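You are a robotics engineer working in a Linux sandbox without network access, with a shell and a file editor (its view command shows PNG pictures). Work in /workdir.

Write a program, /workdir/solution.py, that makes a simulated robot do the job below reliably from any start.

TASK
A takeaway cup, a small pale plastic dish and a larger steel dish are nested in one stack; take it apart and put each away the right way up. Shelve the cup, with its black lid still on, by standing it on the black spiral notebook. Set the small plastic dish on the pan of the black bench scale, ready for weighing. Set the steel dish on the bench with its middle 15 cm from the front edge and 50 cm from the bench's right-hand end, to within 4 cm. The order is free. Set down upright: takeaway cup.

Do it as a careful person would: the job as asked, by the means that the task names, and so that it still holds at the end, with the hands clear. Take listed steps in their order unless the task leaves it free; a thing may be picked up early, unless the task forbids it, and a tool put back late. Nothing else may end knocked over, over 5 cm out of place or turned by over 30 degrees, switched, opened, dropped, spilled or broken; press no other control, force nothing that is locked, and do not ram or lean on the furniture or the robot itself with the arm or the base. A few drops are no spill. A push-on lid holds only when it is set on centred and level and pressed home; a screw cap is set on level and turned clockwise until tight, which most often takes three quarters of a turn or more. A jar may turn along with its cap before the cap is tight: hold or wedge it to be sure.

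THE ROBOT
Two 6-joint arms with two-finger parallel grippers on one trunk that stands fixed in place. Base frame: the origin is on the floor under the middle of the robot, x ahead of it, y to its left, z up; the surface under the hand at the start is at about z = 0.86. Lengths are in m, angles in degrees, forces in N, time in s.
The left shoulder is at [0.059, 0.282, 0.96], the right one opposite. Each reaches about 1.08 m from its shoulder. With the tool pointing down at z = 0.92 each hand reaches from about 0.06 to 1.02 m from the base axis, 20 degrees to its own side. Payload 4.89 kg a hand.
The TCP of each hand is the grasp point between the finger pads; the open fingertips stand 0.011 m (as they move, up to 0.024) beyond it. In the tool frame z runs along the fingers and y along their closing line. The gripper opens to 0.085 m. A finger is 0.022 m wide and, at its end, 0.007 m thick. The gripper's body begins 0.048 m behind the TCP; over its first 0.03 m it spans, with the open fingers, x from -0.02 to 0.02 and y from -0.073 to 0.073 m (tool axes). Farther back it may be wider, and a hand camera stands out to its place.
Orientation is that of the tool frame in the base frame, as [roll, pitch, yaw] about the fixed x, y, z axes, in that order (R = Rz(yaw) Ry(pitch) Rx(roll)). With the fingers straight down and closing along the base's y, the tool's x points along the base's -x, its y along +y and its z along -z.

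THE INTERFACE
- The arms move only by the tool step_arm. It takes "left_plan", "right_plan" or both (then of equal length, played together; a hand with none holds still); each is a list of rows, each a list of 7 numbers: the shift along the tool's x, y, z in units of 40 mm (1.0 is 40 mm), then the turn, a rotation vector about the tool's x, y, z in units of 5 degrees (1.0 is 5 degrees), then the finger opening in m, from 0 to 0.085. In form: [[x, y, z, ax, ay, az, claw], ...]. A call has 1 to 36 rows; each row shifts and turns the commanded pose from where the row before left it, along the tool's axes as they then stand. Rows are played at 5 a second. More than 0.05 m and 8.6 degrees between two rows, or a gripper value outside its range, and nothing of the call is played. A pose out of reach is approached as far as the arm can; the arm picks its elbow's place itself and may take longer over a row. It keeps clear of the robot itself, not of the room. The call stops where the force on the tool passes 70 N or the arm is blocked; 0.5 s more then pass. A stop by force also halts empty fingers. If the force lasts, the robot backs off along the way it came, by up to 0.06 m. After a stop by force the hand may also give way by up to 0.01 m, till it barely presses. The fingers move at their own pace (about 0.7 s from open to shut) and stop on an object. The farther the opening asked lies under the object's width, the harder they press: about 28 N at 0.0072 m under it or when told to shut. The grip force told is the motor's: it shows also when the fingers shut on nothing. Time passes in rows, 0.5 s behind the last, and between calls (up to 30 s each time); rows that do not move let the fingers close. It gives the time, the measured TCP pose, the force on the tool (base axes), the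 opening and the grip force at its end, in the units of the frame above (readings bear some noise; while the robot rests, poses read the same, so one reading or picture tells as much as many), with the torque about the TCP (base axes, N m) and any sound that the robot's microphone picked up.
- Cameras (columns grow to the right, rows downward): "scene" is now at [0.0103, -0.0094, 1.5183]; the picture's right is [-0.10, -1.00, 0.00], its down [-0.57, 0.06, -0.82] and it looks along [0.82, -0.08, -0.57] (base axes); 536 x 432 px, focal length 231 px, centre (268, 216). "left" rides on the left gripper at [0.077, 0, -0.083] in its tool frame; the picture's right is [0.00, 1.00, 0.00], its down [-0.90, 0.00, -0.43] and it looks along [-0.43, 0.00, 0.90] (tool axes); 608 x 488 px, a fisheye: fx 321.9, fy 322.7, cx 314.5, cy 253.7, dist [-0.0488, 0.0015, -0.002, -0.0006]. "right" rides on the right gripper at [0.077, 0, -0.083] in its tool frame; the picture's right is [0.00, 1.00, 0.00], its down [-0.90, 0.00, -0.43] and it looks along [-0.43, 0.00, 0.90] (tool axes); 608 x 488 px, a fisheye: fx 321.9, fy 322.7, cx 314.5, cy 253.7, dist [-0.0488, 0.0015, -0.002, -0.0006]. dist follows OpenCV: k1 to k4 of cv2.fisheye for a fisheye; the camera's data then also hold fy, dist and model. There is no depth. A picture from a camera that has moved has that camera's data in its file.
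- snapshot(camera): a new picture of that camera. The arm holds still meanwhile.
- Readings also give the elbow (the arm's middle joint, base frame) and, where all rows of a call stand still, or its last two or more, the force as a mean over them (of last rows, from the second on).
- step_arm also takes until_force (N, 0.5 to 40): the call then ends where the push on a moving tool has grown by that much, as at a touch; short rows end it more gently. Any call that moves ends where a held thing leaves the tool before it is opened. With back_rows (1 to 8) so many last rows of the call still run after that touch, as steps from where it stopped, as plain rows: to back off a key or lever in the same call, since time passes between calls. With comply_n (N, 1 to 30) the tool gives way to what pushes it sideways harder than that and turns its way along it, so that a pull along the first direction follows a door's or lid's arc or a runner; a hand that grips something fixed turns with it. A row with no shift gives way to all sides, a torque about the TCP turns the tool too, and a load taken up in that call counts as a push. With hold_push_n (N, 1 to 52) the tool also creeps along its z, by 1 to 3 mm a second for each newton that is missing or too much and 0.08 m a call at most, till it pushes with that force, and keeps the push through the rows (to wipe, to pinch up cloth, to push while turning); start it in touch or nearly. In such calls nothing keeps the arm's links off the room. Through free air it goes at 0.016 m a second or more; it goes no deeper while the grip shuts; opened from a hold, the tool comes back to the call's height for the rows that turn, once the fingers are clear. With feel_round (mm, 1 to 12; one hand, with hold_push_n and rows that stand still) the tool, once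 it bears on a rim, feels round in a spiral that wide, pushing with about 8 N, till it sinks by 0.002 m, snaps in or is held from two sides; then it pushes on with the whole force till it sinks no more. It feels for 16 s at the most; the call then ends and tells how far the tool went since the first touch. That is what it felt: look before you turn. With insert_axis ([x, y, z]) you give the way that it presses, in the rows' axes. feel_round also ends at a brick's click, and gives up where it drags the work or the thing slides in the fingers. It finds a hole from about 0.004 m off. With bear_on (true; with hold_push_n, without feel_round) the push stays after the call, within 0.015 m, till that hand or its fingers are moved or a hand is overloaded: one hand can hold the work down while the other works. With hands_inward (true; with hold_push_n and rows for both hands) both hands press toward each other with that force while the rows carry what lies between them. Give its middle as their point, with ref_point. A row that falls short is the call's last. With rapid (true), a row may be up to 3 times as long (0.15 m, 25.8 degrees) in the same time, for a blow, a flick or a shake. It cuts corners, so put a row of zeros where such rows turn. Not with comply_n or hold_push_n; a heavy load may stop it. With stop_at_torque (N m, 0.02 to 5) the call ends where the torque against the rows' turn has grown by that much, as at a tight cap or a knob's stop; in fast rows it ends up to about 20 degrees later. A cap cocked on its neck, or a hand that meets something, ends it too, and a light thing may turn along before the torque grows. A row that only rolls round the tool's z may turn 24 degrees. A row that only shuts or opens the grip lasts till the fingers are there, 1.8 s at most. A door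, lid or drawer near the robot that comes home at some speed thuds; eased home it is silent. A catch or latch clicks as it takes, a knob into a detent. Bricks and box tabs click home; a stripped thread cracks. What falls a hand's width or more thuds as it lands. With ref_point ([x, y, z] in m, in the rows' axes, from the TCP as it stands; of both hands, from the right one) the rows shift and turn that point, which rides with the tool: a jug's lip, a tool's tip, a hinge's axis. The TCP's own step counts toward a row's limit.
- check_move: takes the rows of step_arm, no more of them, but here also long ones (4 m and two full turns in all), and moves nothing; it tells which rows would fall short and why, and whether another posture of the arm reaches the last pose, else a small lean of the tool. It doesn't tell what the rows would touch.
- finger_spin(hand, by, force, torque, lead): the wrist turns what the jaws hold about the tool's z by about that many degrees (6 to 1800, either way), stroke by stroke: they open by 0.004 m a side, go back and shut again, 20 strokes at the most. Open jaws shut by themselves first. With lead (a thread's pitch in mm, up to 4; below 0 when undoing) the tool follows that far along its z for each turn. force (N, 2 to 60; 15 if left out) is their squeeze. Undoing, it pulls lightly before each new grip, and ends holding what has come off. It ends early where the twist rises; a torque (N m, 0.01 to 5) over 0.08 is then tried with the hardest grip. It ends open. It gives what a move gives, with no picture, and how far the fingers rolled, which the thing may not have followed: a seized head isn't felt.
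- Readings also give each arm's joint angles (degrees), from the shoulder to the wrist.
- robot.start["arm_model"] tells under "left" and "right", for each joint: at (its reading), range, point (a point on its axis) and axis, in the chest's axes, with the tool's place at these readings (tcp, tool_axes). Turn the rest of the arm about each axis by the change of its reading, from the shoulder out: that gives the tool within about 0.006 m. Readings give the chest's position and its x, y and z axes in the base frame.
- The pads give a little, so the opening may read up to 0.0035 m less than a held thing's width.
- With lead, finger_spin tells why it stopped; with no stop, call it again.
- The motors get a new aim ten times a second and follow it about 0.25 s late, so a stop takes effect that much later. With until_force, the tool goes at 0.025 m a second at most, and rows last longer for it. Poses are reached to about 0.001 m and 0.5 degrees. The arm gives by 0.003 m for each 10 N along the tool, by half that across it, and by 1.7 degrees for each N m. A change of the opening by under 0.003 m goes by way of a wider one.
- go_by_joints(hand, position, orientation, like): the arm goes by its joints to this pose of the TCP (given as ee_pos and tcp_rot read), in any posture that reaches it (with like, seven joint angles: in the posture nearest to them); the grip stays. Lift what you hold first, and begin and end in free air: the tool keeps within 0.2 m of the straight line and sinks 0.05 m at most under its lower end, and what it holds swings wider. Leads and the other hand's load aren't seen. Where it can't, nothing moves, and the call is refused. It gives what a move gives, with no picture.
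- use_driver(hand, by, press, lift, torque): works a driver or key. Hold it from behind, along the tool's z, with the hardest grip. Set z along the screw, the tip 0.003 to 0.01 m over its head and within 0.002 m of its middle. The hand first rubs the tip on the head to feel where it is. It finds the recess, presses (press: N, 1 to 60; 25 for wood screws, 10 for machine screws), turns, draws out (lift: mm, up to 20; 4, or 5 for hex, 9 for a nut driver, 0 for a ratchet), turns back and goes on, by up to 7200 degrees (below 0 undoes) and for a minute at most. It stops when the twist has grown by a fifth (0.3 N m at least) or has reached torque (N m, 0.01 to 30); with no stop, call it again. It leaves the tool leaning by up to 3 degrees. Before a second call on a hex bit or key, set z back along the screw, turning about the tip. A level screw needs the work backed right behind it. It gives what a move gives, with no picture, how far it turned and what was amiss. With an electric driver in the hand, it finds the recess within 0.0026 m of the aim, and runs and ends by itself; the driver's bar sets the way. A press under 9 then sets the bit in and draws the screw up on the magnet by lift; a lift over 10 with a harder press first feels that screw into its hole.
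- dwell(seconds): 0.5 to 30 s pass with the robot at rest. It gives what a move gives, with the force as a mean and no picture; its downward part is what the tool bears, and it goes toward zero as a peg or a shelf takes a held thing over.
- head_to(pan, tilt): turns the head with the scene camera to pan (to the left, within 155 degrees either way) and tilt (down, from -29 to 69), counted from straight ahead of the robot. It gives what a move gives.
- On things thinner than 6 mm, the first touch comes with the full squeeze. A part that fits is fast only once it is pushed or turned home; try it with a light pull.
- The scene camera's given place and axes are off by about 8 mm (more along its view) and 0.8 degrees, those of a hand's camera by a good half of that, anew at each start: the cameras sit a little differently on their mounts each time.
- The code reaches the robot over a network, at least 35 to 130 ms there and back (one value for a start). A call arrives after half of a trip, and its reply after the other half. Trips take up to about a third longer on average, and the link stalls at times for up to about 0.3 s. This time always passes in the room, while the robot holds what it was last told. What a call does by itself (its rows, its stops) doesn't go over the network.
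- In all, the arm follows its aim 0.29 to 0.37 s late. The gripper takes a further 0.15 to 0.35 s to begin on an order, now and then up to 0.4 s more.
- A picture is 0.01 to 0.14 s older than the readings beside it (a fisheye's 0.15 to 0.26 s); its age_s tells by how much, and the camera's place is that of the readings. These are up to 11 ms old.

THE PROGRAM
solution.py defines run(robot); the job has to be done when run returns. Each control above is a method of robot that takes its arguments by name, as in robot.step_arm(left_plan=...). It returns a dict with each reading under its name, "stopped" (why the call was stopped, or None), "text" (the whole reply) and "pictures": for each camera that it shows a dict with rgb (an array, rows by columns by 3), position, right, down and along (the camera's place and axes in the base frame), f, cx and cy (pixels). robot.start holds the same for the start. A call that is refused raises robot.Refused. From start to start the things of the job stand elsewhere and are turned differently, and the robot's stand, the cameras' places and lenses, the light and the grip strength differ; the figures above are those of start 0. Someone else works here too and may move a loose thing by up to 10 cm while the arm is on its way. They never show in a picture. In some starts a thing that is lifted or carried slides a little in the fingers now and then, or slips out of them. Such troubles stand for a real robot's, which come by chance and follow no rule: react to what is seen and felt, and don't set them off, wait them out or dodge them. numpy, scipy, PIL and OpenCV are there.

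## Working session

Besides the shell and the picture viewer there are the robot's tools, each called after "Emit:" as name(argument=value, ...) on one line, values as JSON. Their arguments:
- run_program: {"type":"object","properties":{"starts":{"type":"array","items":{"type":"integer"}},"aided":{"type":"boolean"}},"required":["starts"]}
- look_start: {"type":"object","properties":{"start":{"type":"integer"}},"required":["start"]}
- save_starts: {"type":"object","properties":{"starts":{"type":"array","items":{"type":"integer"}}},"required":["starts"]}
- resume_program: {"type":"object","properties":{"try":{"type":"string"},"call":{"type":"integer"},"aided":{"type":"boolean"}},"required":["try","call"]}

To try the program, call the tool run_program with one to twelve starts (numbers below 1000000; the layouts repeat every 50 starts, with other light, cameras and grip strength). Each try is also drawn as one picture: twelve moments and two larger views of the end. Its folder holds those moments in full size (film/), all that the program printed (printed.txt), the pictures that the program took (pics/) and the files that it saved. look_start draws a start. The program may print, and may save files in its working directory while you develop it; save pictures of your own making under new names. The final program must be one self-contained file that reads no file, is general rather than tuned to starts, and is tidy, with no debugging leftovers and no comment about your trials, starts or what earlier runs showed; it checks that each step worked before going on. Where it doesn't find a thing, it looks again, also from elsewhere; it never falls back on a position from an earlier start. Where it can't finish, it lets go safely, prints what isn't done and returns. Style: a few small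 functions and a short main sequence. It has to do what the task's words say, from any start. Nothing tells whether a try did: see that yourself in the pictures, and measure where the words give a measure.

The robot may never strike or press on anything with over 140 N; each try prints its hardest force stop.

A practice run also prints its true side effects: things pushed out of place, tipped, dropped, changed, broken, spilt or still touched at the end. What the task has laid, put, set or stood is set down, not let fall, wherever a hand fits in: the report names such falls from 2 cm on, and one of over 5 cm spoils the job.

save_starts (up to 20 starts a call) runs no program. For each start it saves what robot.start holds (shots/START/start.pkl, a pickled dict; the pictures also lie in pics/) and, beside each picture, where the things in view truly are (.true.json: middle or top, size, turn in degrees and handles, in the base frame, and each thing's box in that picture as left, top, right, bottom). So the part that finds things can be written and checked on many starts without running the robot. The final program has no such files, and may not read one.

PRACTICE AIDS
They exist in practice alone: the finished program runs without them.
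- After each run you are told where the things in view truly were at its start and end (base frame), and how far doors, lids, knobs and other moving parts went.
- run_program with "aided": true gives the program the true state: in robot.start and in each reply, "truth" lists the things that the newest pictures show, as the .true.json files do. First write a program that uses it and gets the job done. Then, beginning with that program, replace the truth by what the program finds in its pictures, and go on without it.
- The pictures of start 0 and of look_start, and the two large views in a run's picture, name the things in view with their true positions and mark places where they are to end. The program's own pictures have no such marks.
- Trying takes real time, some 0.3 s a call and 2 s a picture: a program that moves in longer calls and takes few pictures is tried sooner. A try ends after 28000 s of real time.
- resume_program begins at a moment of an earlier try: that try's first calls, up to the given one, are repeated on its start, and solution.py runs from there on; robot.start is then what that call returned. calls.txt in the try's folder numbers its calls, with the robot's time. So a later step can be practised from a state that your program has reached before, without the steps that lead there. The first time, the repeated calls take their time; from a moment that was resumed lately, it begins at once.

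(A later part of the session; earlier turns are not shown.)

View /workdir/v/a.png

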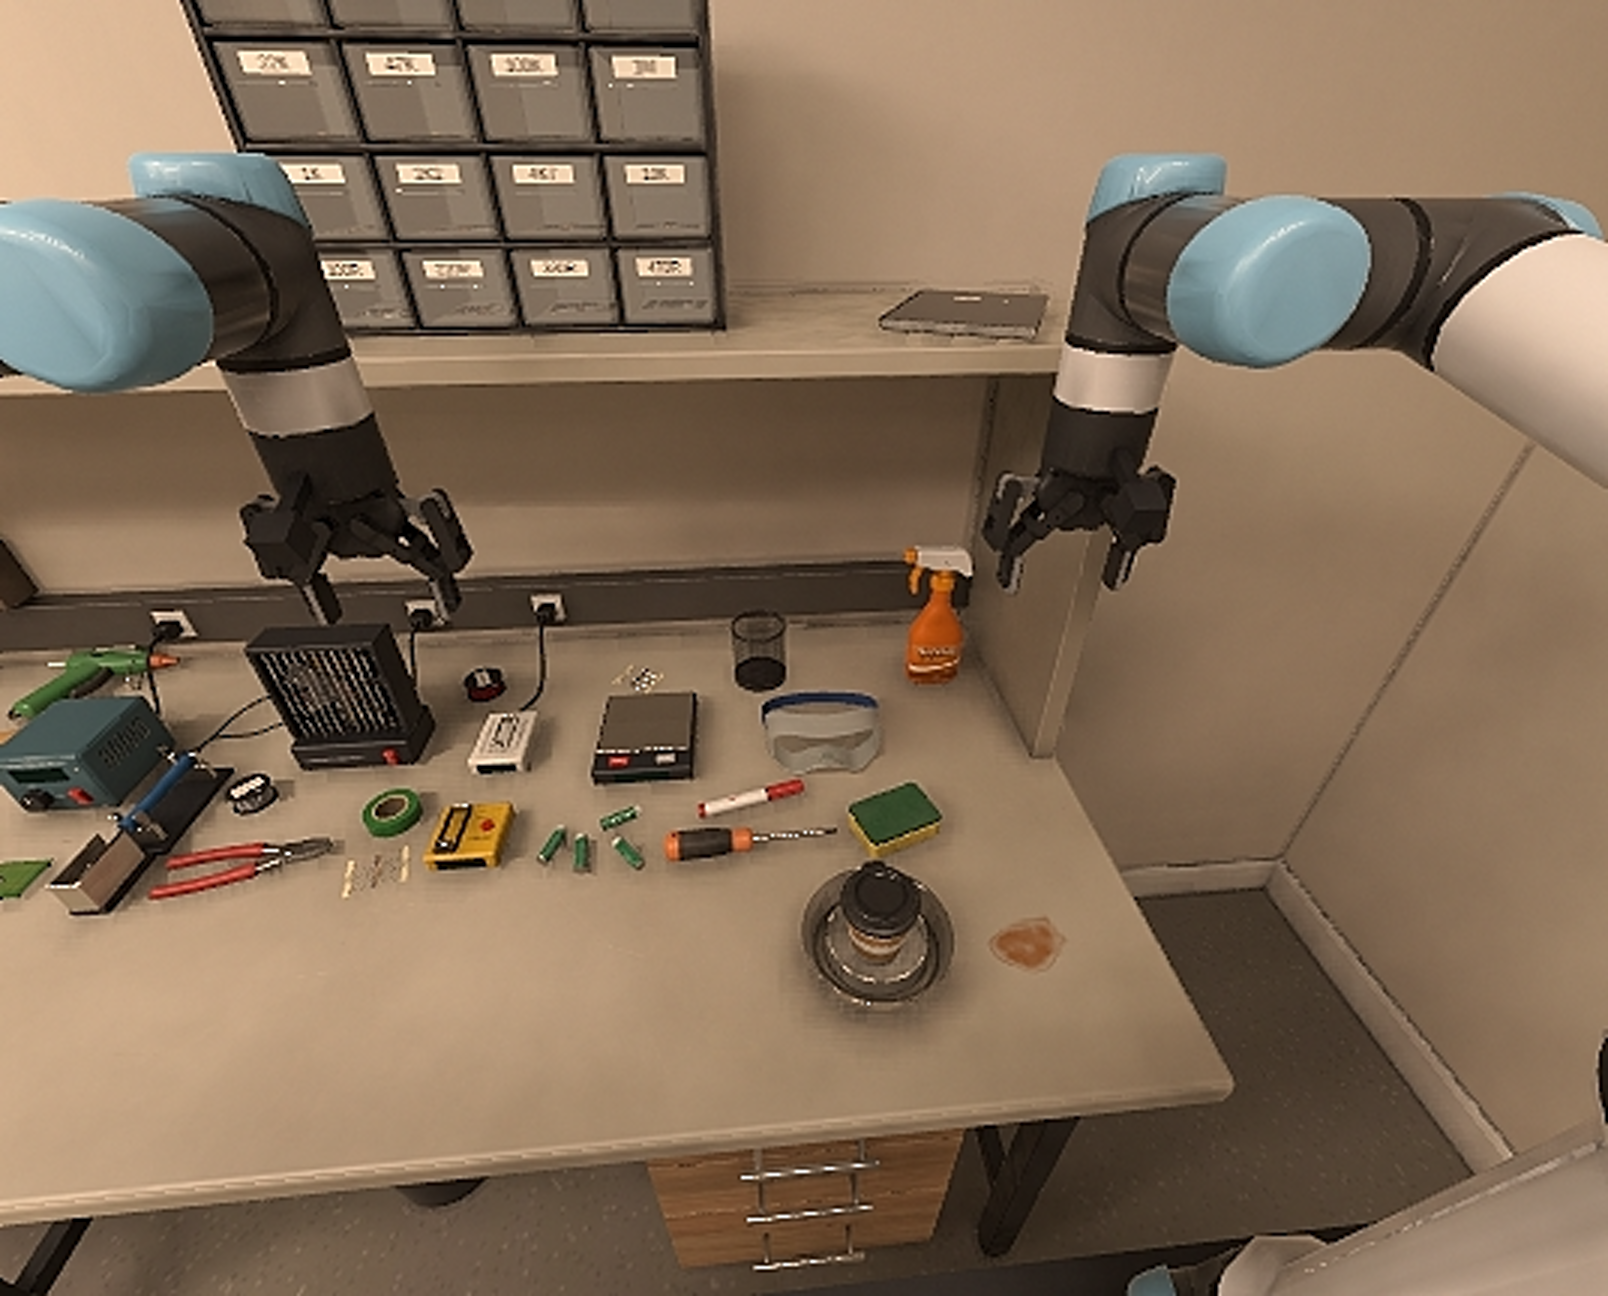

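View /workdir/v/b.png

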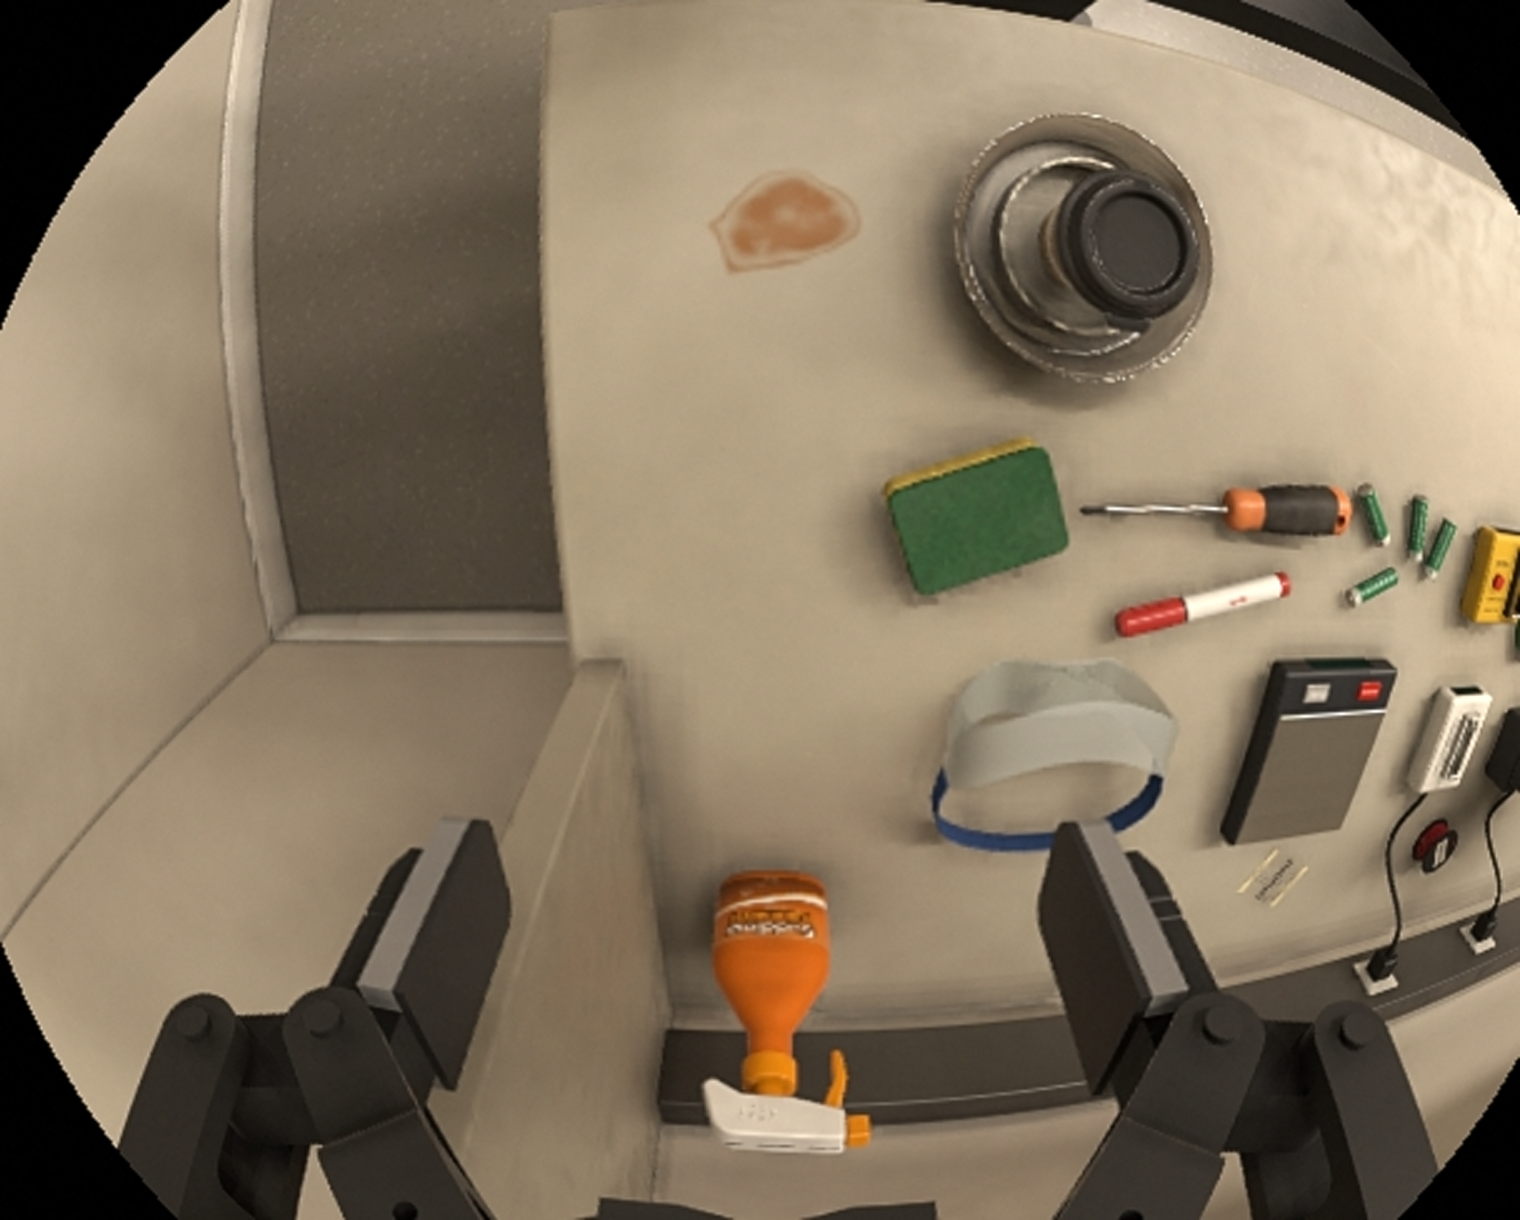

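View /workdir/v/c.png

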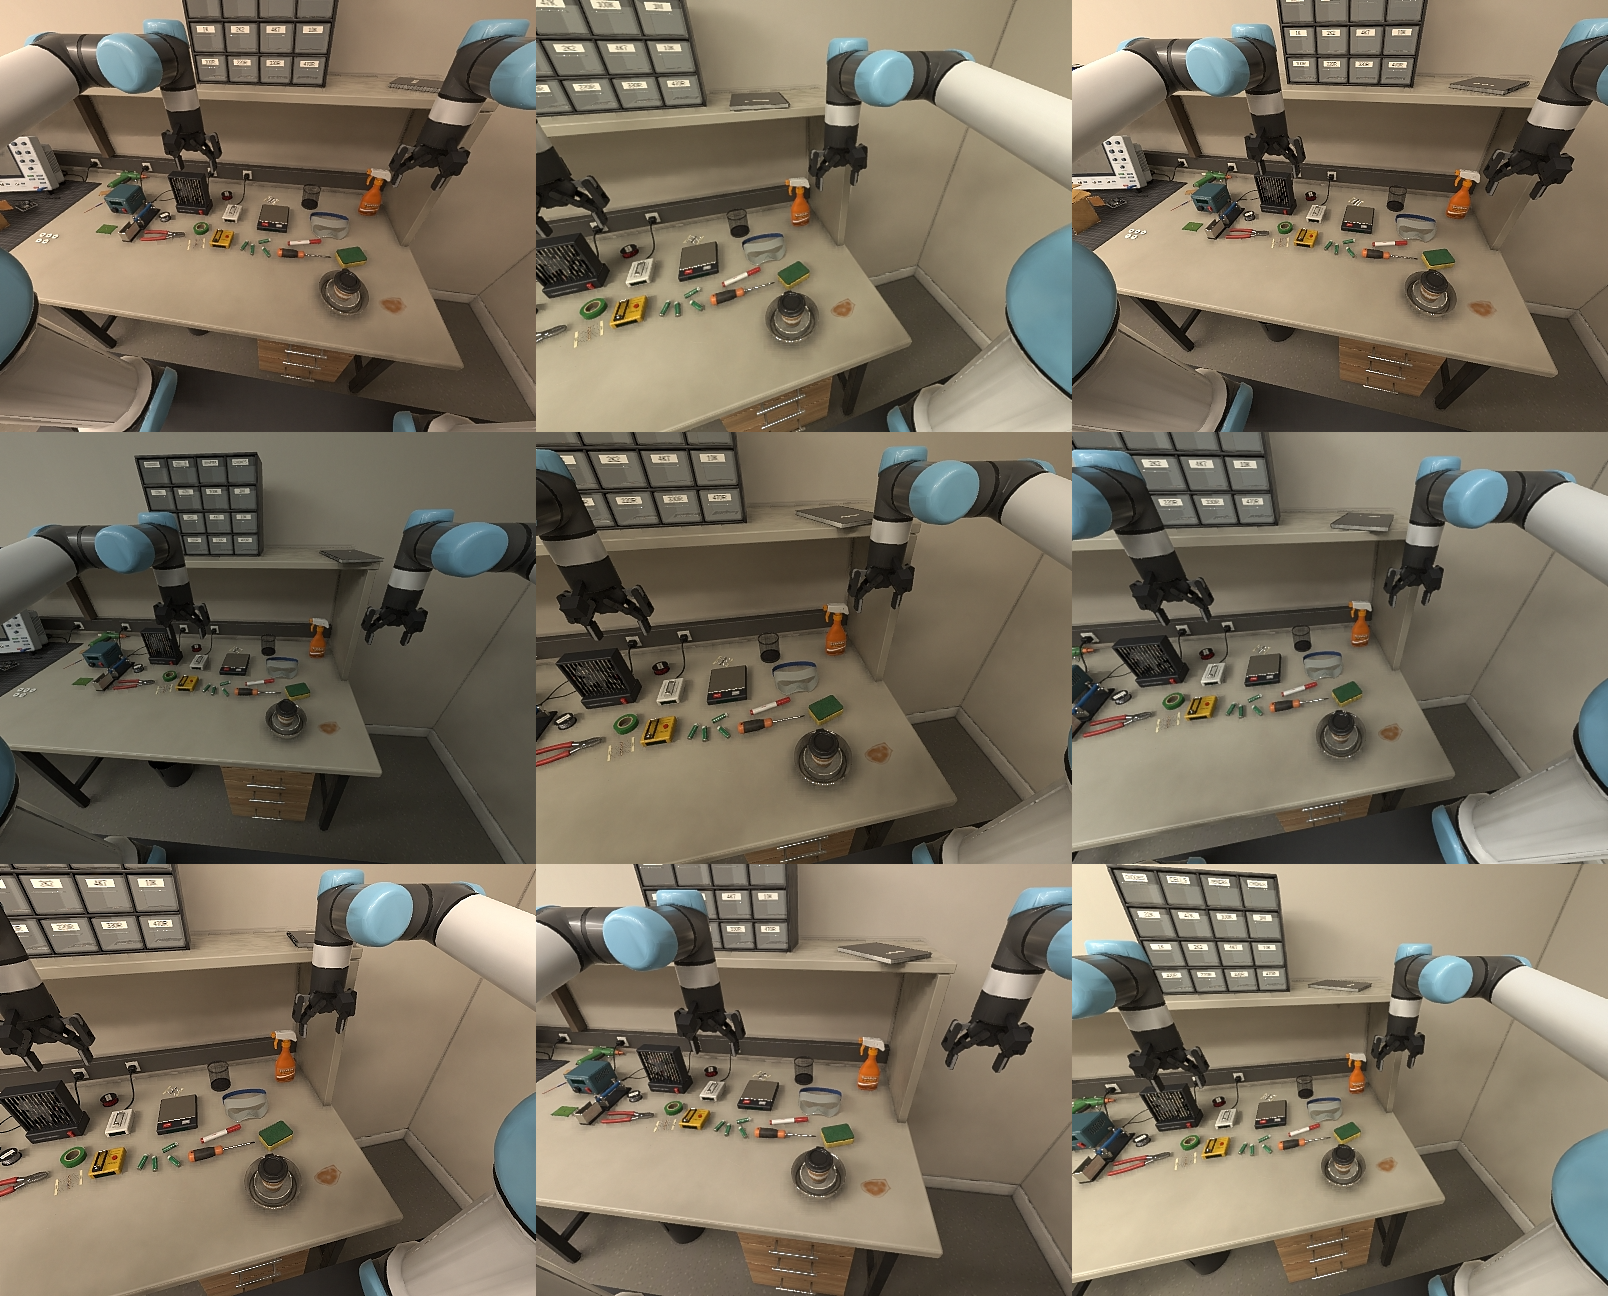

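```bash
cd /workdir; cat > kin.py <<'E'
import numpy as np,pickle
from scipy.spatial.transform import Rotation as Rot
from scipy.optimize import least_squares
st=pickle.load(open('/workdir/shots/0/start.pkl','rb'))
AM=st['arm_model']
def fk(hand,q):
    m=AM[hand];R=np.eye(3);t=np.zeros(3);pts=[]
    for i in range(7):
        p=np.array(m['point'][i]);a=np.array(m['axis'][i])
        pts.append(R@p+t+[0,0,.96])
        if np.linalg.norm(a)<.5: continue
        Ri=Rot.from_rotvec(a/np.linalg.norm(a)*np.radians(q[i]-m['at'][i])).as_matrix()
        t=t+R@(p-Ri@p);R=R@Ri
    return R@np.array(m['tcp'])+t+[0,0,.96],R@np.array(m['tool_axes']).T,np.array(pts)
def ik(hand,p,R,q0=None):
    q0=np.array(AM[hand]['at'] if q0 is None else q0,float);idx=[0,1,3,4,5,6]
    def f(x):
        q=q0.copy();q[idx]=x
        pp,RR,_=fk(hand,q)
        return np.r_[(pp-p)*1000,Rot.from_matrix(RR@R.T).as_rotvec()*300]
    r=least_squares(f,q0[idx]);q=q0.copy();q[idx]=r.x
    return q,np.linalg.norm(r.fun)
def side(yaw,tilt):
    y,t=np.radians([yaw,tilt])
    z=np.array([np.cos(y)*np.cos(t),np.sin(y)*np.cos(t),-np.sin(t)])
    x=np.array([np.cos(y)*np.sin(t),np.sin(y)*np.sin(t),np.cos(t)])
    return np.c_[x,np.cross(z,x),z]
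def path(hand,q,p1,R1,n=15):
    p0,R0,_=fk(hand,q);rv=Rot.from_matrix(R0.T@R1).as_rotvec();out=[]
    for s in np.linspace(0,1,n+1)[1:]:
        q,e=ik(hand,p0+(np.array(p1)-p0)*s,R0@Rot.from_rotvec(rv*s).as_matrix(),q);out.append((q,e))
    return out
if __name__=='__main__':
    np.set_printoptions(precision=3,suppress=True,linewidth=200)
    q=np.array(AM['right']['at'])
    for P in [(.35,-.12),(.4,-.17),(.5,-.02),(.45,.03),(.3,-.25),(.3,.0)]:
      for yaw in [45,70,90]:
        q1,e=path('right',q,[*P,.92],side(yaw,25))[-1]
        print(P,yaw,q1.round(0),round(e,1),fk('right',q1)[2][3:].round(2).tolist())
    q1,e=path('right',q,[.4,-.12,.92],side(70,25))[-1]
    q2,e=path('right',q1,[.5,-.2,1.5],side(40,25))[-1];print(q2,e)
    for P in [(.72,-.24),(.888,-.195),(.823,-.087),(.81,-.36),(.95,-.2),(.92,-.1),(.98,-.2)]:
      for yaw in [15,25,35,45]:
        q3,e=path('right',q2,[*P,1.46],side(yaw,25),6)[-1]
        print(P,yaw,q3.round(0),round(e,1),fk('right',q3)[2][3:].round(2).tolist())
E
python kin.py
```

```text
(0.35, -0.12) 45 [  4.  40.   0. 167. 266.  54. 160.] 0.0 [[0.33, -0.39, 1.28], [0.15, -0.41, 0.94], [0.14, -0.28, 0.94], [0.26, -0.21, 0.98]]
(0.35, -0.12) 70 [-11.   8.   0. 166. 192.  26. 110.] 0.0 [[0.12, -0.42, 1.38], [0.16, -0.43, 0.99], [0.18, -0.31, 0.99], [0.31, -0.24, 0.98]]
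(0.35, -0.12) 90 [-11.  -6.   0. 152. 123.  27.  66.] 0.0 [[0.02, -0.4, 1.38], [0.23, -0.45, 1.06], [0.26, -0.32, 1.06], [0.35, -0.25, 0.98]]
(0.4, -0.17) 45 [-13.  35.   0. 168. 251.  40. 146.] 0.0 [[0.3, -0.47, 1.31], [0.15, -0.43, 0.95], [0.18, -0.31, 0.95], [0.31, -0.26, 0.98]]
(0.4, -0.17) 70 [-21.  -3.   0. 160. 156.  25.  89.] 0.0 [[0.04, -0.41, 1.38], [0.19, -0.46, 1.02], [0.23, -0.34, 1.02], [0.36, -0.29, 0.98]]
(0.4, -0.17) 90 [-18.  -2.   0. 143. 108.  30.  53.] 0.0 [[0.05, -0.41, 1.38], [0.28, -0.48, 1.08], [0.32, -0.36, 1.08], [0.4, -0.3, 0.98]]
(0.5, -0.02) 45 [ 20.  33.   0. 136. 232.  67. 169.] 0.0 [[0.27, -0.34, 1.32], [0.34, -0.31, 0.93], [0.3, -0.19, 0.93], [0.41, -0.11, 0.98]]
(0.5, -0.02) 70 [  9.  30.   0. 134. 210.  38. 143.] 0.0 [[0.27, -0.38, 1.33], [0.38, -0.36, 0.95], [0.36, -0.24, 0.95], [0.46, -0.14, 0.98]]
(0.5, -0.02) 90 [  6.  24.   0. 128. 165.  26. 104.] 0.0 [[0.23, -0.39, 1.35], [0.42, -0.38, 1.0], [0.4, -0.25, 1.0], [0.5, -0.15, 0.98]]
(0.45, 0.03) 45 [ 31.  33.   0. 136. 233.  77. 174.] 0.0 [[0.26, -0.3, 1.32], [0.32, -0.26, 0.93], [0.26, -0.15, 0.93], [0.36, -0.06, 0.98]]
(0.45, 0.03) 70 [ 18.  31.   0. 135. 219.  45. 152.] 0.0 [[0.27, -0.34, 1.32], [0.36, -0.32, 0.94], [0.32, -0.19, 0.94], [0.41, -0.09, 0.98]]
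(0.45, 0.03) 90 [ 13.  27.   0. 130. 184.  28. 119.] 0.0 [[0.25, -0.37, 1.34], [0.39, -0.33, 0.98], [0.36, -0.21, 0.98], [0.45, -0.1, 0.98]]
(0.3, -0.25) 45 [-86. -88.   0. 158.  15.  51.  26.] 41.2 [[0.04, 0.0, 0.97], [0.06, -0.36, 1.11], [0.19, -0.35, 1.11], [0.25, -0.34, 0.98]]
(0.3, -0.25) 70 [-65. -49.   0. 159.  53.  50.  23.] 0.0 [[-0.07, -0.13, 1.24], [0.09, -0.46, 1.11], [0.2, -0.41, 1.11], [0.26, -0.37, 0.98]]
(0.3, -0.25) 90 [-45. -21.   0. 151.  73.  50.  23.] 0.0 [[-0.04, -0.31, 1.36], [0.17, -0.52, 1.11], [0.26, -0.43, 1.11], [0.3, -0.38, 0.98]]
(0.3, 0.0) 45 [ 43.  31.   0. 152. 248.  89. 179.] 0.0 [[0.22, -0.26, 1.32], [0.2, -0.28, 0.93], [0.11, -0.18, 0.93], [0.21, -0.09, 0.98]]
(0.3, 0.0) 70 [ 23.  29.   0. 155. 240.  48. 155.] 0.0 [[0.25, -0.33, 1.33], [0.22, -0.35, 0.94], [0.17, -0.23, 0.94], [0.26, -0.12, 0.98]]
(0.3, 0.0) 90 [ 15.  19.   0. 153. 200.  29. 122.] 0.0 [[0.19, -0.38, 1.36], [0.25, -0.36, 0.97], [0.21, -0.24, 0.97], [0.3, -0.13, 0.98]]
[-12.027 -22.684   0.     86.902 117.061  44.402 151.566] 1.2452346808854742e-13
(0.72, -0.24) 15 [ -1.   3.   0.  74. 141.  75. 173.] 0.0 [[0.08, -0.41, 1.38], [0.46, -0.42, 1.47], [0.46, -0.3, 1.47], [0.6, -0.27, 1.52]]
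(0.72, -0.24) 25 [ -6.   3.   0.  74. 138.  62. 166.] 0.0 [[0.08, -0.42, 1.38], [0.46, -0.45, 1.47], [0.47, -0.33, 1.47], [0.6, -0.29, 1.52]]
(0.72, -0.24) 35 [-10.   4.   0.  72. 133.  50. 157.] 0.0 [[0.09, -0.42, 1.38], [0.46, -0.48, 1.48], [0.49, -0.36, 1.48], [0.61, -0.31, 1.52]]
(0.72, -0.24) 45 [-13.   6.   0.  69. 124.  40. 146.] 0.0 [[0.1, -0.42, 1.38], [0.47, -0.5, 1.49], [0.5, -0.38, 1.49], [0.63, -0.33, 1.52]]
(0.888, -0.195) 15 [  3.  31.   0.  37. 132.  79. 175.] 0.0 [[0.28, -0.4, 1.32], [0.64, -0.38, 1.47], [0.63, -0.25, 1.47], [0.76, -0.23, 1.52]]
(0.888, -0.195) 25 [ -0.  31.   0.  36. 130.  67. 169.] 0.0 [[0.28, -0.41, 1.32], [0.64, -0.41, 1.47], [0.64, -0.29, 1.47], [0.77, -0.25, 1.52]]
(0.888, -0.195) 35 [ -3.  33.   0.  32. 125.  56. 162.] 0.0 [[0.29, -0.43, 1.31], [0.65, -0.44, 1.48], [0.66, -0.32, 1.48], [0.78, -0.27, 1.52]]
(0.888, -0.195) 45 [ -5.  37.   0.  25. 116.  46. 153.] 0.0 [[0.32, -0.44, 1.3], [0.66, -0.47, 1.48], [0.67, -0.34, 1.48], [0.8, -0.29, 1.52]]
(0.823, -0.087) 15 [ 14.  27.   0.  44. 135.  89. 180.] 0.0 [[0.24, -0.37, 1.34], [0.6, -0.28, 1.47], [0.57, -0.15, 1.47], [0.7, -0.12, 1.52]]
(0.823, -0.087) 25 [ 10.  26.   0.  45. 135.  77. 174.] 0.0 [[0.24, -0.38, 1.34], [0.6, -0.31, 1.47], [0.58, -0.19, 1.47], [0.71, -0.14, 1.52]]
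(0.823, -0.087) 35 [  7.  26.   0.  44. 132.  65. 167.] 0.0 [[0.25, -0.39, 1.34], [0.61, -0.34, 1.47], [0.6, -0.22, 1.47], [0.72, -0.16, 1.52]]
(0.823, -0.087) 45 [  4.  28.   0.  40. 127.  54. 160.] 0.0 [[0.26, -0.4, 1.33], [0.62, -0.37, 1.48], [0.62, -0.25, 1.48], [0.73, -0.18, 1.52]]
(0.81, -0.36) 15 [-14.  13.   0.  62. 137.  64. 167.] 0.0 [[0.15, -0.44, 1.37], [0.52, -0.53, 1.47], [0.55, -0.41, 1.47], [0.69, -0.39, 1.52]]
(0.81, -0.36) 25 [-17.  14.   0.  60. 132.  52. 159.] 0.0 [[0.16, -0.44, 1.37], [0.52, -0.56, 1.48], [0.56, -0.44, 1.48], [0.69, -0.41, 1.52]]
(0.81, -0.36) 35 [-20.  17.   0.  56. 123.  42. 149.] 0.0 [[0.18, -0.46, 1.37], [0.53, -0.58, 1.48], [0.57, -0.46, 1.48], [0.7, -0.43, 1.52]]
(0.81, -0.36) 45 [-22.  20.   0.  50. 109.  34. 135.] 0.0 [[0.2, -0.47, 1.36], [0.54, -0.6, 1.5], [0.58, -0.49, 1.5], [0.72, -0.45, 1.52]]
(0.95, -0.2) 15 [  2.  51.   0.  -0. 116.  79. 175.] 3.1 [[0.39, -0.4, 1.22], [0.7, -0.39, 1.47], [0.69, -0.26, 1.47], [0.82, -0.23, 1.52]]
(0.95, -0.2) 25 [ -1.  52.   0.  -0. 115.  67. 169.] 5.6 [[0.39, -0.42, 1.22], [0.7, -0.42, 1.47], [0.7, -0.29, 1.47], [0.83, -0.26, 1.52]]
(0.95, -0.2) 35 [ -3.  52.   0.  -0. 113.  56. 162.] 13.0 [[0.39, -0.43, 1.22], [0.7, -0.45, 1.46], [0.71, -0.32, 1.46], [0.83, -0.27, 1.51]]
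(0.95, -0.2) 45 [ -6.  52.   0.  -0. 109.  46. 155.] 24.4 [[0.4, -0.45, 1.22], [0.71, -0.48, 1.46], [0.72, -0.35, 1.46], [0.84, -0.29, 1.5]]
(0.92, -0.1) 15 [ 11.  52.   0.  -0. 117.  86. 178.] 4.9 [[0.39, -0.35, 1.22], [0.69, -0.29, 1.47], [0.66, -0.17, 1.47], [0.79, -0.13, 1.52]]
(0.92, -0.1) 25 [  8.  52.   0.  -0. 116.  74. 173.] 4.0 [[0.39, -0.37, 1.22], [0.69, -0.33, 1.47], [0.68, -0.2, 1.47], [0.8, -0.16, 1.52]]
(0.92, -0.1) 35 [  5.  52.   0.  -0. 114.  63. 167.] 8.2 [[0.39, -0.38, 1.22], [0.7, -0.36, 1.47], [0.69, -0.23, 1.47], [0.81, -0.18, 1.51]]
(0.92, -0.1) 45 [  2.  52.   0.  -0. 112.  52. 160.] 17.1 [[0.4, -0.4, 1.22], [0.7, -0.39, 1.46], [0.7, -0.26, 1.46], [0.82, -0.19, 1.51]]
(0.98, -0.2) 15 [  2.  53.   0.  -0. 120.  78. 175.] 23.5 [[0.4, -0.4, 1.21], [0.71, -0.39, 1.45], [0.71, -0.26, 1.45], [0.84, -0.24, 1.5]]
(0.98, -0.2) 25 [ -1.  53.   0.  -0. 118.  67. 169.] 26.2 [[0.4, -0.42, 1.21], [0.71, -0.42, 1.45], [0.72, -0.3, 1.45], [0.84, -0.26, 1.5]]
(0.98, -0.2) 35 [ -3.  54.   0.  -0. 116.  56. 164.] 33.7 [[0.4, -0.43, 1.21], [0.72, -0.45, 1.45], [0.72, -0.32, 1.45], [0.85, -0.28, 1.5]]
(0.98, -0.2) 45 [ -6.  54.   0.  -0. 114.  46. 157.] 45.3 [[0.4, -0.45, 1.21], [0.72, -0.48, 1.44], [0.73, -0.35, 1.44], [0.85, -0.29, 1.49]]
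```

```bash
cd /workdir; cat > k2.py <<'E'
from kin import *
np.set_printoptions(precision=3,suppress=True,linewidth=220)
q=np.array(AM['right']['at'])
for P in [(.35,-.12),(.4,-.17),(.5,-.02),(.45,.03),(.28,-.19),(.3,.0),(.4,-.27),(.45,.13),(.58,0)]:
  for yaw in [100,115,130]:
    R=side(yaw,25);g=np.array([*P,.92])
    q0,e=path('right',q,g-R[:,2]*.1+[0,0,.03],R)[-1]
    q1,e=path('right',q0,g,R,4)[-1]
    print(P,yaw,q0.round(0),q1.round(0),round(e,1),fk('right',q1)[2][3:].round(2).tolist())
E
python k2.py
```

```text
(0.35, -0.12) 100 [-24. -11.   0. 133.  72.  41.  32.] [ -9.  -2.   0. 143. 106.  31.  51.] 0.0 [[0.04, -0.41, 1.38], [0.29, -0.45, 1.08], [0.31, -0.32, 1.08], [0.37, -0.25, 0.98]]
(0.35, -0.12) 115 [-16.   1.   0. 121.  68.  47.  26.] [ -5.   5.   0. 132.  90.  38.  36.] 0.0 [[0.1, -0.42, 1.38], [0.36, -0.44, 1.1], [0.37, -0.31, 1.1], [0.4, -0.24, 0.98]]
(0.35, -0.12) 130 [ -8.  11.   0. 109.  62.  53.  21.] [ -0.  12.   0. 122.  80.  46.  27.] 0.0 [[0.15, -0.41, 1.38], [0.43, -0.41, 1.1], [0.43, -0.29, 1.1], [0.43, -0.22, 0.98]]
(0.4, -0.17) 100 [-28.  -2.   0. 125.  70.  44.  29.] [-16.   3.   0. 136.  96.  35.  42.] 0.0 [[0.08, -0.42, 1.38], [0.33, -0.49, 1.09], [0.37, -0.37, 1.09], [0.42, -0.3, 0.98]]
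(0.4, -0.17) 115 [-20.   8.   0. 113.  64.  50.  23.] [-11.  10.   0. 125.  83.  43.  30.] 0.0 [[0.14, -0.43, 1.38], [0.41, -0.48, 1.1], [0.43, -0.36, 1.1], [0.45, -0.29, 0.98]]
(0.4, -0.17) 130 [-13.  17.   0. 101.  58.  57.  18.] [ -6.  17.   0. 115.  75.  51.  22.] 0.0 [[0.18, -0.43, 1.37], [0.47, -0.46, 1.11], [0.49, -0.33, 1.11], [0.48, -0.27, 0.98]]
(0.5, -0.02) 100 [ -5.  11.   0. 116.  98.  29.  58.] [  6.  22.   0. 121. 135.  25.  80.] 0.0 [[0.22, -0.4, 1.35], [0.45, -0.37, 1.04], [0.44, -0.25, 1.04], [0.52, -0.15, 0.98]]
(0.5, -0.02) 115 [-1. 21.  0. 98. 76. 36. 40.] [  7.  25.   0. 107.  99.  30.  53.] 0.0 [[0.24, -0.39, 1.34], [0.53, -0.36, 1.08], [0.51, -0.23, 1.08], [0.55, -0.14, 0.98]]
(0.5, -0.02) 130 [ 3. 32.  0. 81. 60. 44. 29.] [ 9. 32.  0. 94. 78. 39. 36.] 0.0 [[0.28, -0.38, 1.32], [0.6, -0.32, 1.1], [0.57, -0.2, 1.1], [0.58, -0.12, 0.98]]
(0.45, 0.03) 100 [  1.   7.   0. 123. 113.  26.  70.] [ 13.  24.   0. 126. 155.  25.  96.] 0.0 [[0.22, -0.38, 1.35], [0.42, -0.33, 1.01], [0.39, -0.21, 1.01], [0.47, -0.1, 0.98]]
(0.45, 0.03) 115 [  4.  17.   0. 106.  85.  32.  47.] [ 13.  23.   0. 114. 114.  27.  64.] 0.0 [[0.22, -0.37, 1.35], [0.48, -0.31, 1.06], [0.45, -0.19, 1.06], [0.5, -0.09, 0.98]]
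(0.45, 0.03) 130 [ 7. 27.  0. 89. 66. 40. 34.] [ 15.  29.   0. 100.  86.  35.  42.] 0.0 [[0.26, -0.36, 1.33], [0.55, -0.28, 1.09], [0.52, -0.16, 1.09], [0.53, -0.07, 0.98]]
(0.28, -0.19) 100 [-44. -21.   0. 137.  57.  57.  17.] [-28. -18.   0. 150.  79.  45.  28.] 0.0 [[-0.05, -0.35, 1.36], [0.21, -0.49, 1.1], [0.26, -0.38, 1.1], [0.3, -0.32, 0.98]]
(0.28, -0.19) 115 [-30.  -8.   0. 128.  60.  59.  16.] [-20.  -7.   0. 141.  78.  50.  23.] 0.0 [[0.02, -0.4, 1.38], [0.28, -0.49, 1.11], [0.32, -0.37, 1.11], [0.33, -0.31, 0.98]]
(0.28, -0.19) 130 [-20.   2.   0. 119.  59.  63.  14.] [-12.   2.   0. 133.  76.  56.  18.] 0.0 [[0.07, -0.42, 1.38], [0.35, -0.47, 1.11], [0.37, -0.35, 1.11], [0.36, -0.29, 0.98]]
(0.3, 0.0) 100 [ -4. -17.   0. 142.  98.  28.  60.] [ 13.  11.   0. 148. 167.  25.  98.] 0.0 [[0.14, -0.39, 1.38], [0.27, -0.36, 1.01], [0.24, -0.24, 1.01], [0.32, -0.13, 0.98]]
(0.3, 0.0) 115 [  1.  -3.   0. 128.  83.  34.  43.] [ 14.   8.   0. 137. 123.  27.  65.] 0.0 [[0.12, -0.4, 1.38], [0.33, -0.34, 1.06], [0.3, -0.22, 1.06], [0.35, -0.12, 0.98]]
(0.3, 0.0) 130 [  6.   8.   0. 114.  72.  41.  32.] [ 16.  13.   0. 124.  96.  34.  44.] 0.0 [[0.15, -0.39, 1.37], [0.4, -0.31, 1.09], [0.37, -0.19, 1.09], [0.38, -0.1, 0.98]]
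(0.4, -0.27) 100 [-40.   2.   0. 119.  63.  54.  20.] [-30.   4.   0. 132.  81.  46.  26.] 0.0 [[0.09, -0.43, 1.38], [0.32, -0.57, 1.1], [0.39, -0.46, 1.1], [0.42, -0.4, 0.98]]
(0.4, -0.27) 115 [-31.  11.   0. 109.  59.  60.  16.] [-24.  11.   0. 123.  75.  54.  20.] 0.0 [[0.13, -0.45, 1.38], [0.39, -0.56, 1.11], [0.44, -0.45, 1.11], [0.45, -0.39, 0.98]]
(0.4, -0.27) 130 [-23.  19.   0.  99.  55.  66.  12.] [-18.  16.   0. 115.  70.  62.  15.] 0.0 [[0.18, -0.45, 1.37], [0.46, -0.54, 1.11], [0.5, -0.42, 1.11], [0.48, -0.37, 0.98]]
(0.45, 0.13) 100 [ 14.  17.   0. 120. 144.  25.  98.] [ 24.  34.   0. 115. 176.  28. 120.] 0.0 [[0.27, -0.32, 1.31], [0.46, -0.24, 0.98], [0.41, -0.12, 0.98], [0.47, 0.0, 0.98]]
(0.45, 0.13) 115 [ 14.  22.   0. 103. 103.  27.  66.] [ 23.  31.   0. 107. 134.  25.  85.] 0.0 [[0.26, -0.33, 1.32], [0.5, -0.22, 1.03], [0.45, -0.11, 1.03], [0.5, 0.01, 0.98]]
(0.45, 0.13) 130 [16. 31.  0. 83. 74. 34. 44.] [24. 35.  0. 92. 96. 29. 56.] 0.0 [[0.28, -0.32, 1.31], [0.56, -0.19, 1.07], [0.51, -0.07, 1.07], [0.53, 0.03, 0.98]]
(0.58, 0) 100 [ -2.  21.   0. 103. 100.  28.  63.] [  7.  31.   0. 107. 132.  25.  83.] 0.0 [[0.28, -0.39, 1.33], [0.53, -0.35, 1.03], [0.52, -0.23, 1.03], [0.6, -0.13, 0.98]]
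(0.58, 0) 115 [ 0. 31.  0. 83. 73. 34. 43.] [ 8. 34.  0. 93. 95. 30. 54.] 0.0 [[0.3, -0.38, 1.31], [0.61, -0.34, 1.08], [0.59, -0.21, 1.08], [0.63, -0.12, 0.98]]
(0.58, 0) 130 [ 4. 43.  0. 62. 53. 43. 30.] [10. 41.  0. 77. 71. 38. 36.] 0.0 [[0.33, -0.36, 1.28], [0.68, -0.3, 1.1], [0.65, -0.18, 1.1], [0.66, -0.1, 0.98]]
```

```bash
cd /workdir; cat > explib.py <<'E'
import numpy as np,pickle
from scipy.spatial.transform import Rotation as Rot
np.set_printoptions(precision=4,suppress=True,linewidth=200)
def side(yaw,tilt):
    y,t=np.radians([yaw,tilt])
    z=np.array([np.cos(y)*np.cos(t),np.sin(y)*np.cos(t),-np.sin(t)])
    x=np.array([np.cos(y)*np.sin(t),np.sin(y)*np.sin(t),np.cos(t)])
    return np.c_[x,np.cross(z,x),z]
class Arm:
    def __init__(s,robot,h):
        s.robot=robot;s.h=h;s.r=robot.start;s.claw=.085 if robot.start[h+'_gripper_force']<1 else 0
    @property
    def p(s): return np.array(s.r[s.h+'_ee_pos'])
    @property
    def R(s): return Rot.from_euler('xyz',s.r[s.h+'_tcp_rot'],degrees=True).as_matrix()
    def show(s,tag=''):
        r=s.r;h=s.h
        print(tag,h,'t',r['t'],r[h+'_ee_pos'],r[h+'_tcp_rot'],'F',r[h+'_wrist_force'],'T',r[h+'_ft_torque'],'w',r[h+'_width'],r[h+'_gripper_force'],'q',r[h+'_joint angles'],r['stopped'],list(r.get('pictures',{})))
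    def move(s,p=None,R=None,claw=None,step=.04,turn=7,**kw):
        p=s.p if p is None else np.array(p,float);R=s.R if R is None else R
        if claw is not None: s.claw=claw
        p0,R0=s.p,s.R;rv=Rot.from_matrix(R0.T@R).as_rotvec()
        n=int(max(1,np.ceil(np.linalg.norm(p-p0)/step),np.ceil(np.degrees(np.linalg.norm(rv))/turn)))
        rows=[[*((R0@Rot.from_rotvec(rv*i/n).as_matrix()).T@(p-p0)/n/.04),*(np.degrees(rv)/n/5),s.claw] for i in range(n)]
        rows=[[float(v) for v in r] for r in rows]
        for i in range(0,n,36):
            s.r=s.robot.step_arm(**{s.h+'_plan':rows[i:i+36]},**kw)
            if s.r['stopped']: break
        s.show('move->%s'%p)
        return s.r['stopped']
    def grip(s,claw,n=3):
        s.claw=claw
        s.r=s.robot.step_arm(**{s.h+'_plan':[[0,0,0,0,0,0,claw]]*n});s.show('grip')
def snap(robot,cam,name):
    r=robot.snapshot(camera=cam)
    pickle.dump(r,open(name+'.pkl','wb'));return r
def truth(r):
    return {t['name']:t for t in r['truth']}
def ptruth(r):
    for n,t in truth(r).items():
        if n in('takeaway cup','lid','mint dish','steel parts dish','notebook'): print('   ',n,t['centre'],t['yaw'],t['tilt'],t['foot_top_z'])
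E
cat explib.py > solution.py; cat >> solution.py <<'E'
def run(robot):
    T=truth(robot.start);c=np.array(T['takeaway cup']['centre']);nb=np.array(T['notebook']['centre']);sc=np.array(T['scale pan']['top'])
    R=Arm(robot,'right');L=Arm(robot,'left')
    R.move([c[0]-.0,c[1],1.04]);print(R.r['text']);print(list(R.r));r=snap(robot,'right','top');print(r['text']);print(list(r))
    S=side(110,25)
    R.move(c+[0,0,.06]-S[:,2]*.15,S);snap(robot,'right','side0')
    R.move(c+[0,0,.005]-S[:,2]*.09,S);snap(robot,'right','side1');snap(robot,'scene','side1s')
    L.move([sc[0]-.08,sc[1],1.05]);snap(robot,'left','scale')
    # low side view of the stack from the left hand's camera
    V=side(90,125)
    L.move([.4,.25,1.05],side(120,110));L.move([.4,.06,.94],V);snap(robot,'left','low');snap(robot,'scene','lows')
    L.move([.4,.25,1.1],side(120,110))
    R.move(R.p+[0,0,.15])
    R.move([.52,-.22,1.5],side(35,25));snap(robot,'right','nb0');snap(robot,'scene','nb0s')
    R.move([.66,-.3,1.58],side(25,35));snap(robot,'right','nb1');snap(robot,'scene','nb1s')
E
```

```text
(no output)
```

Emit:
run_program(starts=[0], aided=true)

```text
start 0: the program ran to its end; ended at 25 s after 21 calls; force stops 0; side effects: none; picture: runs/003_start0/film.png
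truly, at the start (base frame, m): takeaway cup middle [0.4, -0.12, 0.915], turned -90.0 degrees; notebook middle [0.816, -0.264, 1.392], turned -115.0 degrees; mint dish middle [0.4, -0.12, 0.885], turned -90.0 degrees; scale pan top [0.755, 0.14, 0.889], turned -90.0 degrees; steel parts dish middle [0.4, -0.12, 0.881], turned -90.0 degrees; lab bench top top [0.4, 0.35, 0.86], turned -90.0 degrees; lid middle [0.402, -0.12, 0.955], turned -90.0 degrees; tester spring contact middle [0.555, 0.345, 0.894], slid to -0.0 (shut 0.0, open 0.005); cell test button middle [0.58, 0.308, 0.891], slid to -0.0 (shut 0.0, open 0.002); 100 ohm resistor strip middle [0.82, 0.345, 1.399], turned -95.0 degrees; 220 ohm resistor strip middle [0.83, 0.249, 1.399], turned -90.0 degrees; cell tester middle [0.58, 0.33, 0.88], turned -90.0 degrees; rechargeable aa cell middle [0.565, 0.235, 0.867], turned -18.0 degrees; bottom second small parts cabinet drawer middle [0.835, 0.249, 1.415], slid to 0.0 (shut 0.0, open 0.125); rechargeable aa cell middle [0.55, 0.2, 0.867], turned 8.0 degrees; sponge middle [0.56, -0.17, 0.876]
truly, at the end (base frame, m): takeaway cup middle [0.4, -0.12, 0.915], turned -90.0 degrees; notebook middle [0.816, -0.264, 1.392], turned -115.0 degrees; mint dish middle [0.4, -0.12, 0.885], turned -90.0 degrees; scale pan top [0.755, 0.14, 0.889], turned -90.0 degrees; steel parts dish middle [0.4, -0.12, 0.881], turned -90.0 degrees; lab bench top top [0.4, 0.35, 0.86], turned -90.0 degrees; rechargeable aa cell middle [0.55, 0.2, 0.867], turned 8.0 degrees; rechargeable aa cell middle [0.565, 0.235, 0.867], turned -18.0 degrees; rechargeable aa cell middle [0.545, 0.145, 0.867], turned 40.0 degrees; cell tester middle [0.58, 0.33, 0.88], turned -90.0 degrees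; rechargeable aa cell middle [0.6, 0.16, 0.867], turned -65.0 degrees; 680 ohm resistor strip middle [0.55, 0.43, 0.861], turned -73.0 degrees; cross screwdriver middle [0.55, 0.0, 0.875], turned -85.0 degrees; insulating tape middle [0.63, 0.44, 0.869], turned -90.0 degrees; second right small parts cabinet drawer middle [0.835, 0.055, 1.561], slid to 0.0 (shut 0.0, open 0.125); lid middle [0.402, -0.12, 0.955], turned -90.0 degrees
truly, parts that move: tester spring contact slides from 0 (shut) to 5 (open) mm: -0 at the start, -0 to -0 on the way, -0 at the end; cell test button slides from 0 (shut) to 2 (open) mm: -0 at the start, -0 to -0 on the way, -0 at the end; bottom second small parts cabinet drawer slides from 0 (shut) to 125 (open) mm: 0 at the start, 0 to 0 on the way, 0 at the end; scale power button slides from 0 (shut) to 2 (open) mm: -0 at the start, -0 to -0 on the way, -0 at the end; scale tare button slides from 0 (shut) to 2 (open) mm: -0 at the start, -0 to -0 on the way, -0 at the end; third right small parts cabinet drawer slides from 0 (shut) to 125 (open) mm: 0 at the start, 0 to 0 on the way, 0 at the end; second right small parts cabinet drawer slides from 0 (shut) to 125 (open) mm: 0 at the start, 0 to 0 on the way, 0 at the end
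150.0, -200.0]
chest position: [0.0, 0.0002, 0.9601]
chest axes: [[1.0, 0.0, 0.0], [0.0, 1.0, 0.0], [0.0, 0.0, 1.0]]
head pan, tilt: [-5.6, 34.8]
['stopped', 'text', 't', 'left_ee_pos', 'left_tcp_rot', 'left_wrist_force', 'left_ft_torque', 'left_width', 'left_gripper_force', 'left_joint angles', 'left_elbow', 'right_ee_pos', 'right_tcp_rot', 'right_wrist_force', 'right_ft_torque', 'right_width', 'right_gripper_force', 'right_joint angles', 'right_elbow', "right joints allow a turn about the tool's z of", 'chest position', 'chest axes', 'head pan, tilt', 'truth', 'pictures']
taken
['stopped', 'text', 'taken', 'truth', 'pictures']
move->[ 0.4465 -0.2477  1.0384] right t 5.8 [0.4455, -0.2479, 1.0371] [179.9, -65.1, 110.0] F [-0.2, 0.0, 0.4] T [0.0, 0.03, 0.01] w 0.0852 0.1 q [-21.1, 3.8, 0.0, 110.9, 59.9, 46.9, 25.7] None []
move->[ 0.4279 -0.1966  0.958 ] right t 7.3 [0.4277, -0.1975, 0.957] [180.0, -65.2, 110.1] F [0.4, 1.5, -0.1] T [0.0, -0.01, 0.0] w 0.0852 0.0 q [-15.5, 7.4, 0.0, 121.3, 77.1, 42.4, 30.4] None []
move->[0.675 0.14  1.05 ] left t 10.4 [0.6204, 0.1781, 1.0961] [179.7, -0.3, 180.0] F [-0.4, 0.3, -0.8] T [-0.02, -0.03, 0.02] w 0.0855 0.1 q [10.7, 14.5, 0.0, 80.3, 94.5, 90.2, 10.8] stopped in row 8 (left hand): the arm was blocked (hand on something outside); the commanded pose is now the measured one []
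move->[0.4  0.25 1.05] left t 13.3 [0.4001, 0.2491, 1.0501] [179.8, 20.1, 120.1] F [0.0, -0.2, 0.9] T [-0.04, 0.03, 0.0] w 0.0855 0.0 q [-6.8, -28.1, 0.0, 128.7, 109.0, 71.7, -65.3] None []
move->[0.4  0.06 0.94] left t 15.3 [0.396, 0.0609, 0.9412] [-179.6, 34.7, 90.1] F [1.3, -0.8, -0.2] T [0.05, -0.03, 0.0] w 0.0855 0.1 q [13.8, -1.5, 0.0, 133.2, 140.7, 56.3, -73.5] None []
move->[0.4  0.25 1.1 ] left t 17.6 [0.4048, 0.2506, 1.0986] [-179.9, 20.5, 119.8] F [-0.6, 0.0, 0.3] T [-0.01, -0.02, 0.0] w 0.0855 0.0 q [-7.4, -28.4, 0.0, 121.7, 101.3, 71.1, -66.3] None []
move->[ 0.4277 -0.1975  1.107 ] right t 19.2 [0.4286, -0.1994, 1.1069] [179.7, -64.8, 110.2] F [0.1, 0.7, -0.4] T [0.04, 0.0, 0.01] w 0.0852 0.1 q [-15.7, -2.8, 0.0, 107.0, 53.3, 42.6, 30.7] None []
move->[ 0.52 -0.22  1.5 ] right t 22.2 [0.5204, -0.2191, 1.4988] [-179.2, -65.0, 34.5] F [-0.2, 0.0, 0.6] T [-0.03, 0.02, 0.04] w 0.0852 0.1 q [-12.7, -21.4, 0.0, 86.8, 120.5, 47.6, 155.2] None []
move->[ 0.66 -0.3   1.58] right t 24.4 [0.6595, -0.3001, 1.5784] [-180.0, -55.0, 24.7] F [0.2, 0.5, 1.0] T [0.01, -0.02, -0.02] w 0.0852 0.1 q [-13.5, 5.2, 0.0, 43.3, 96.8, 59.5, 155.6] None []
```

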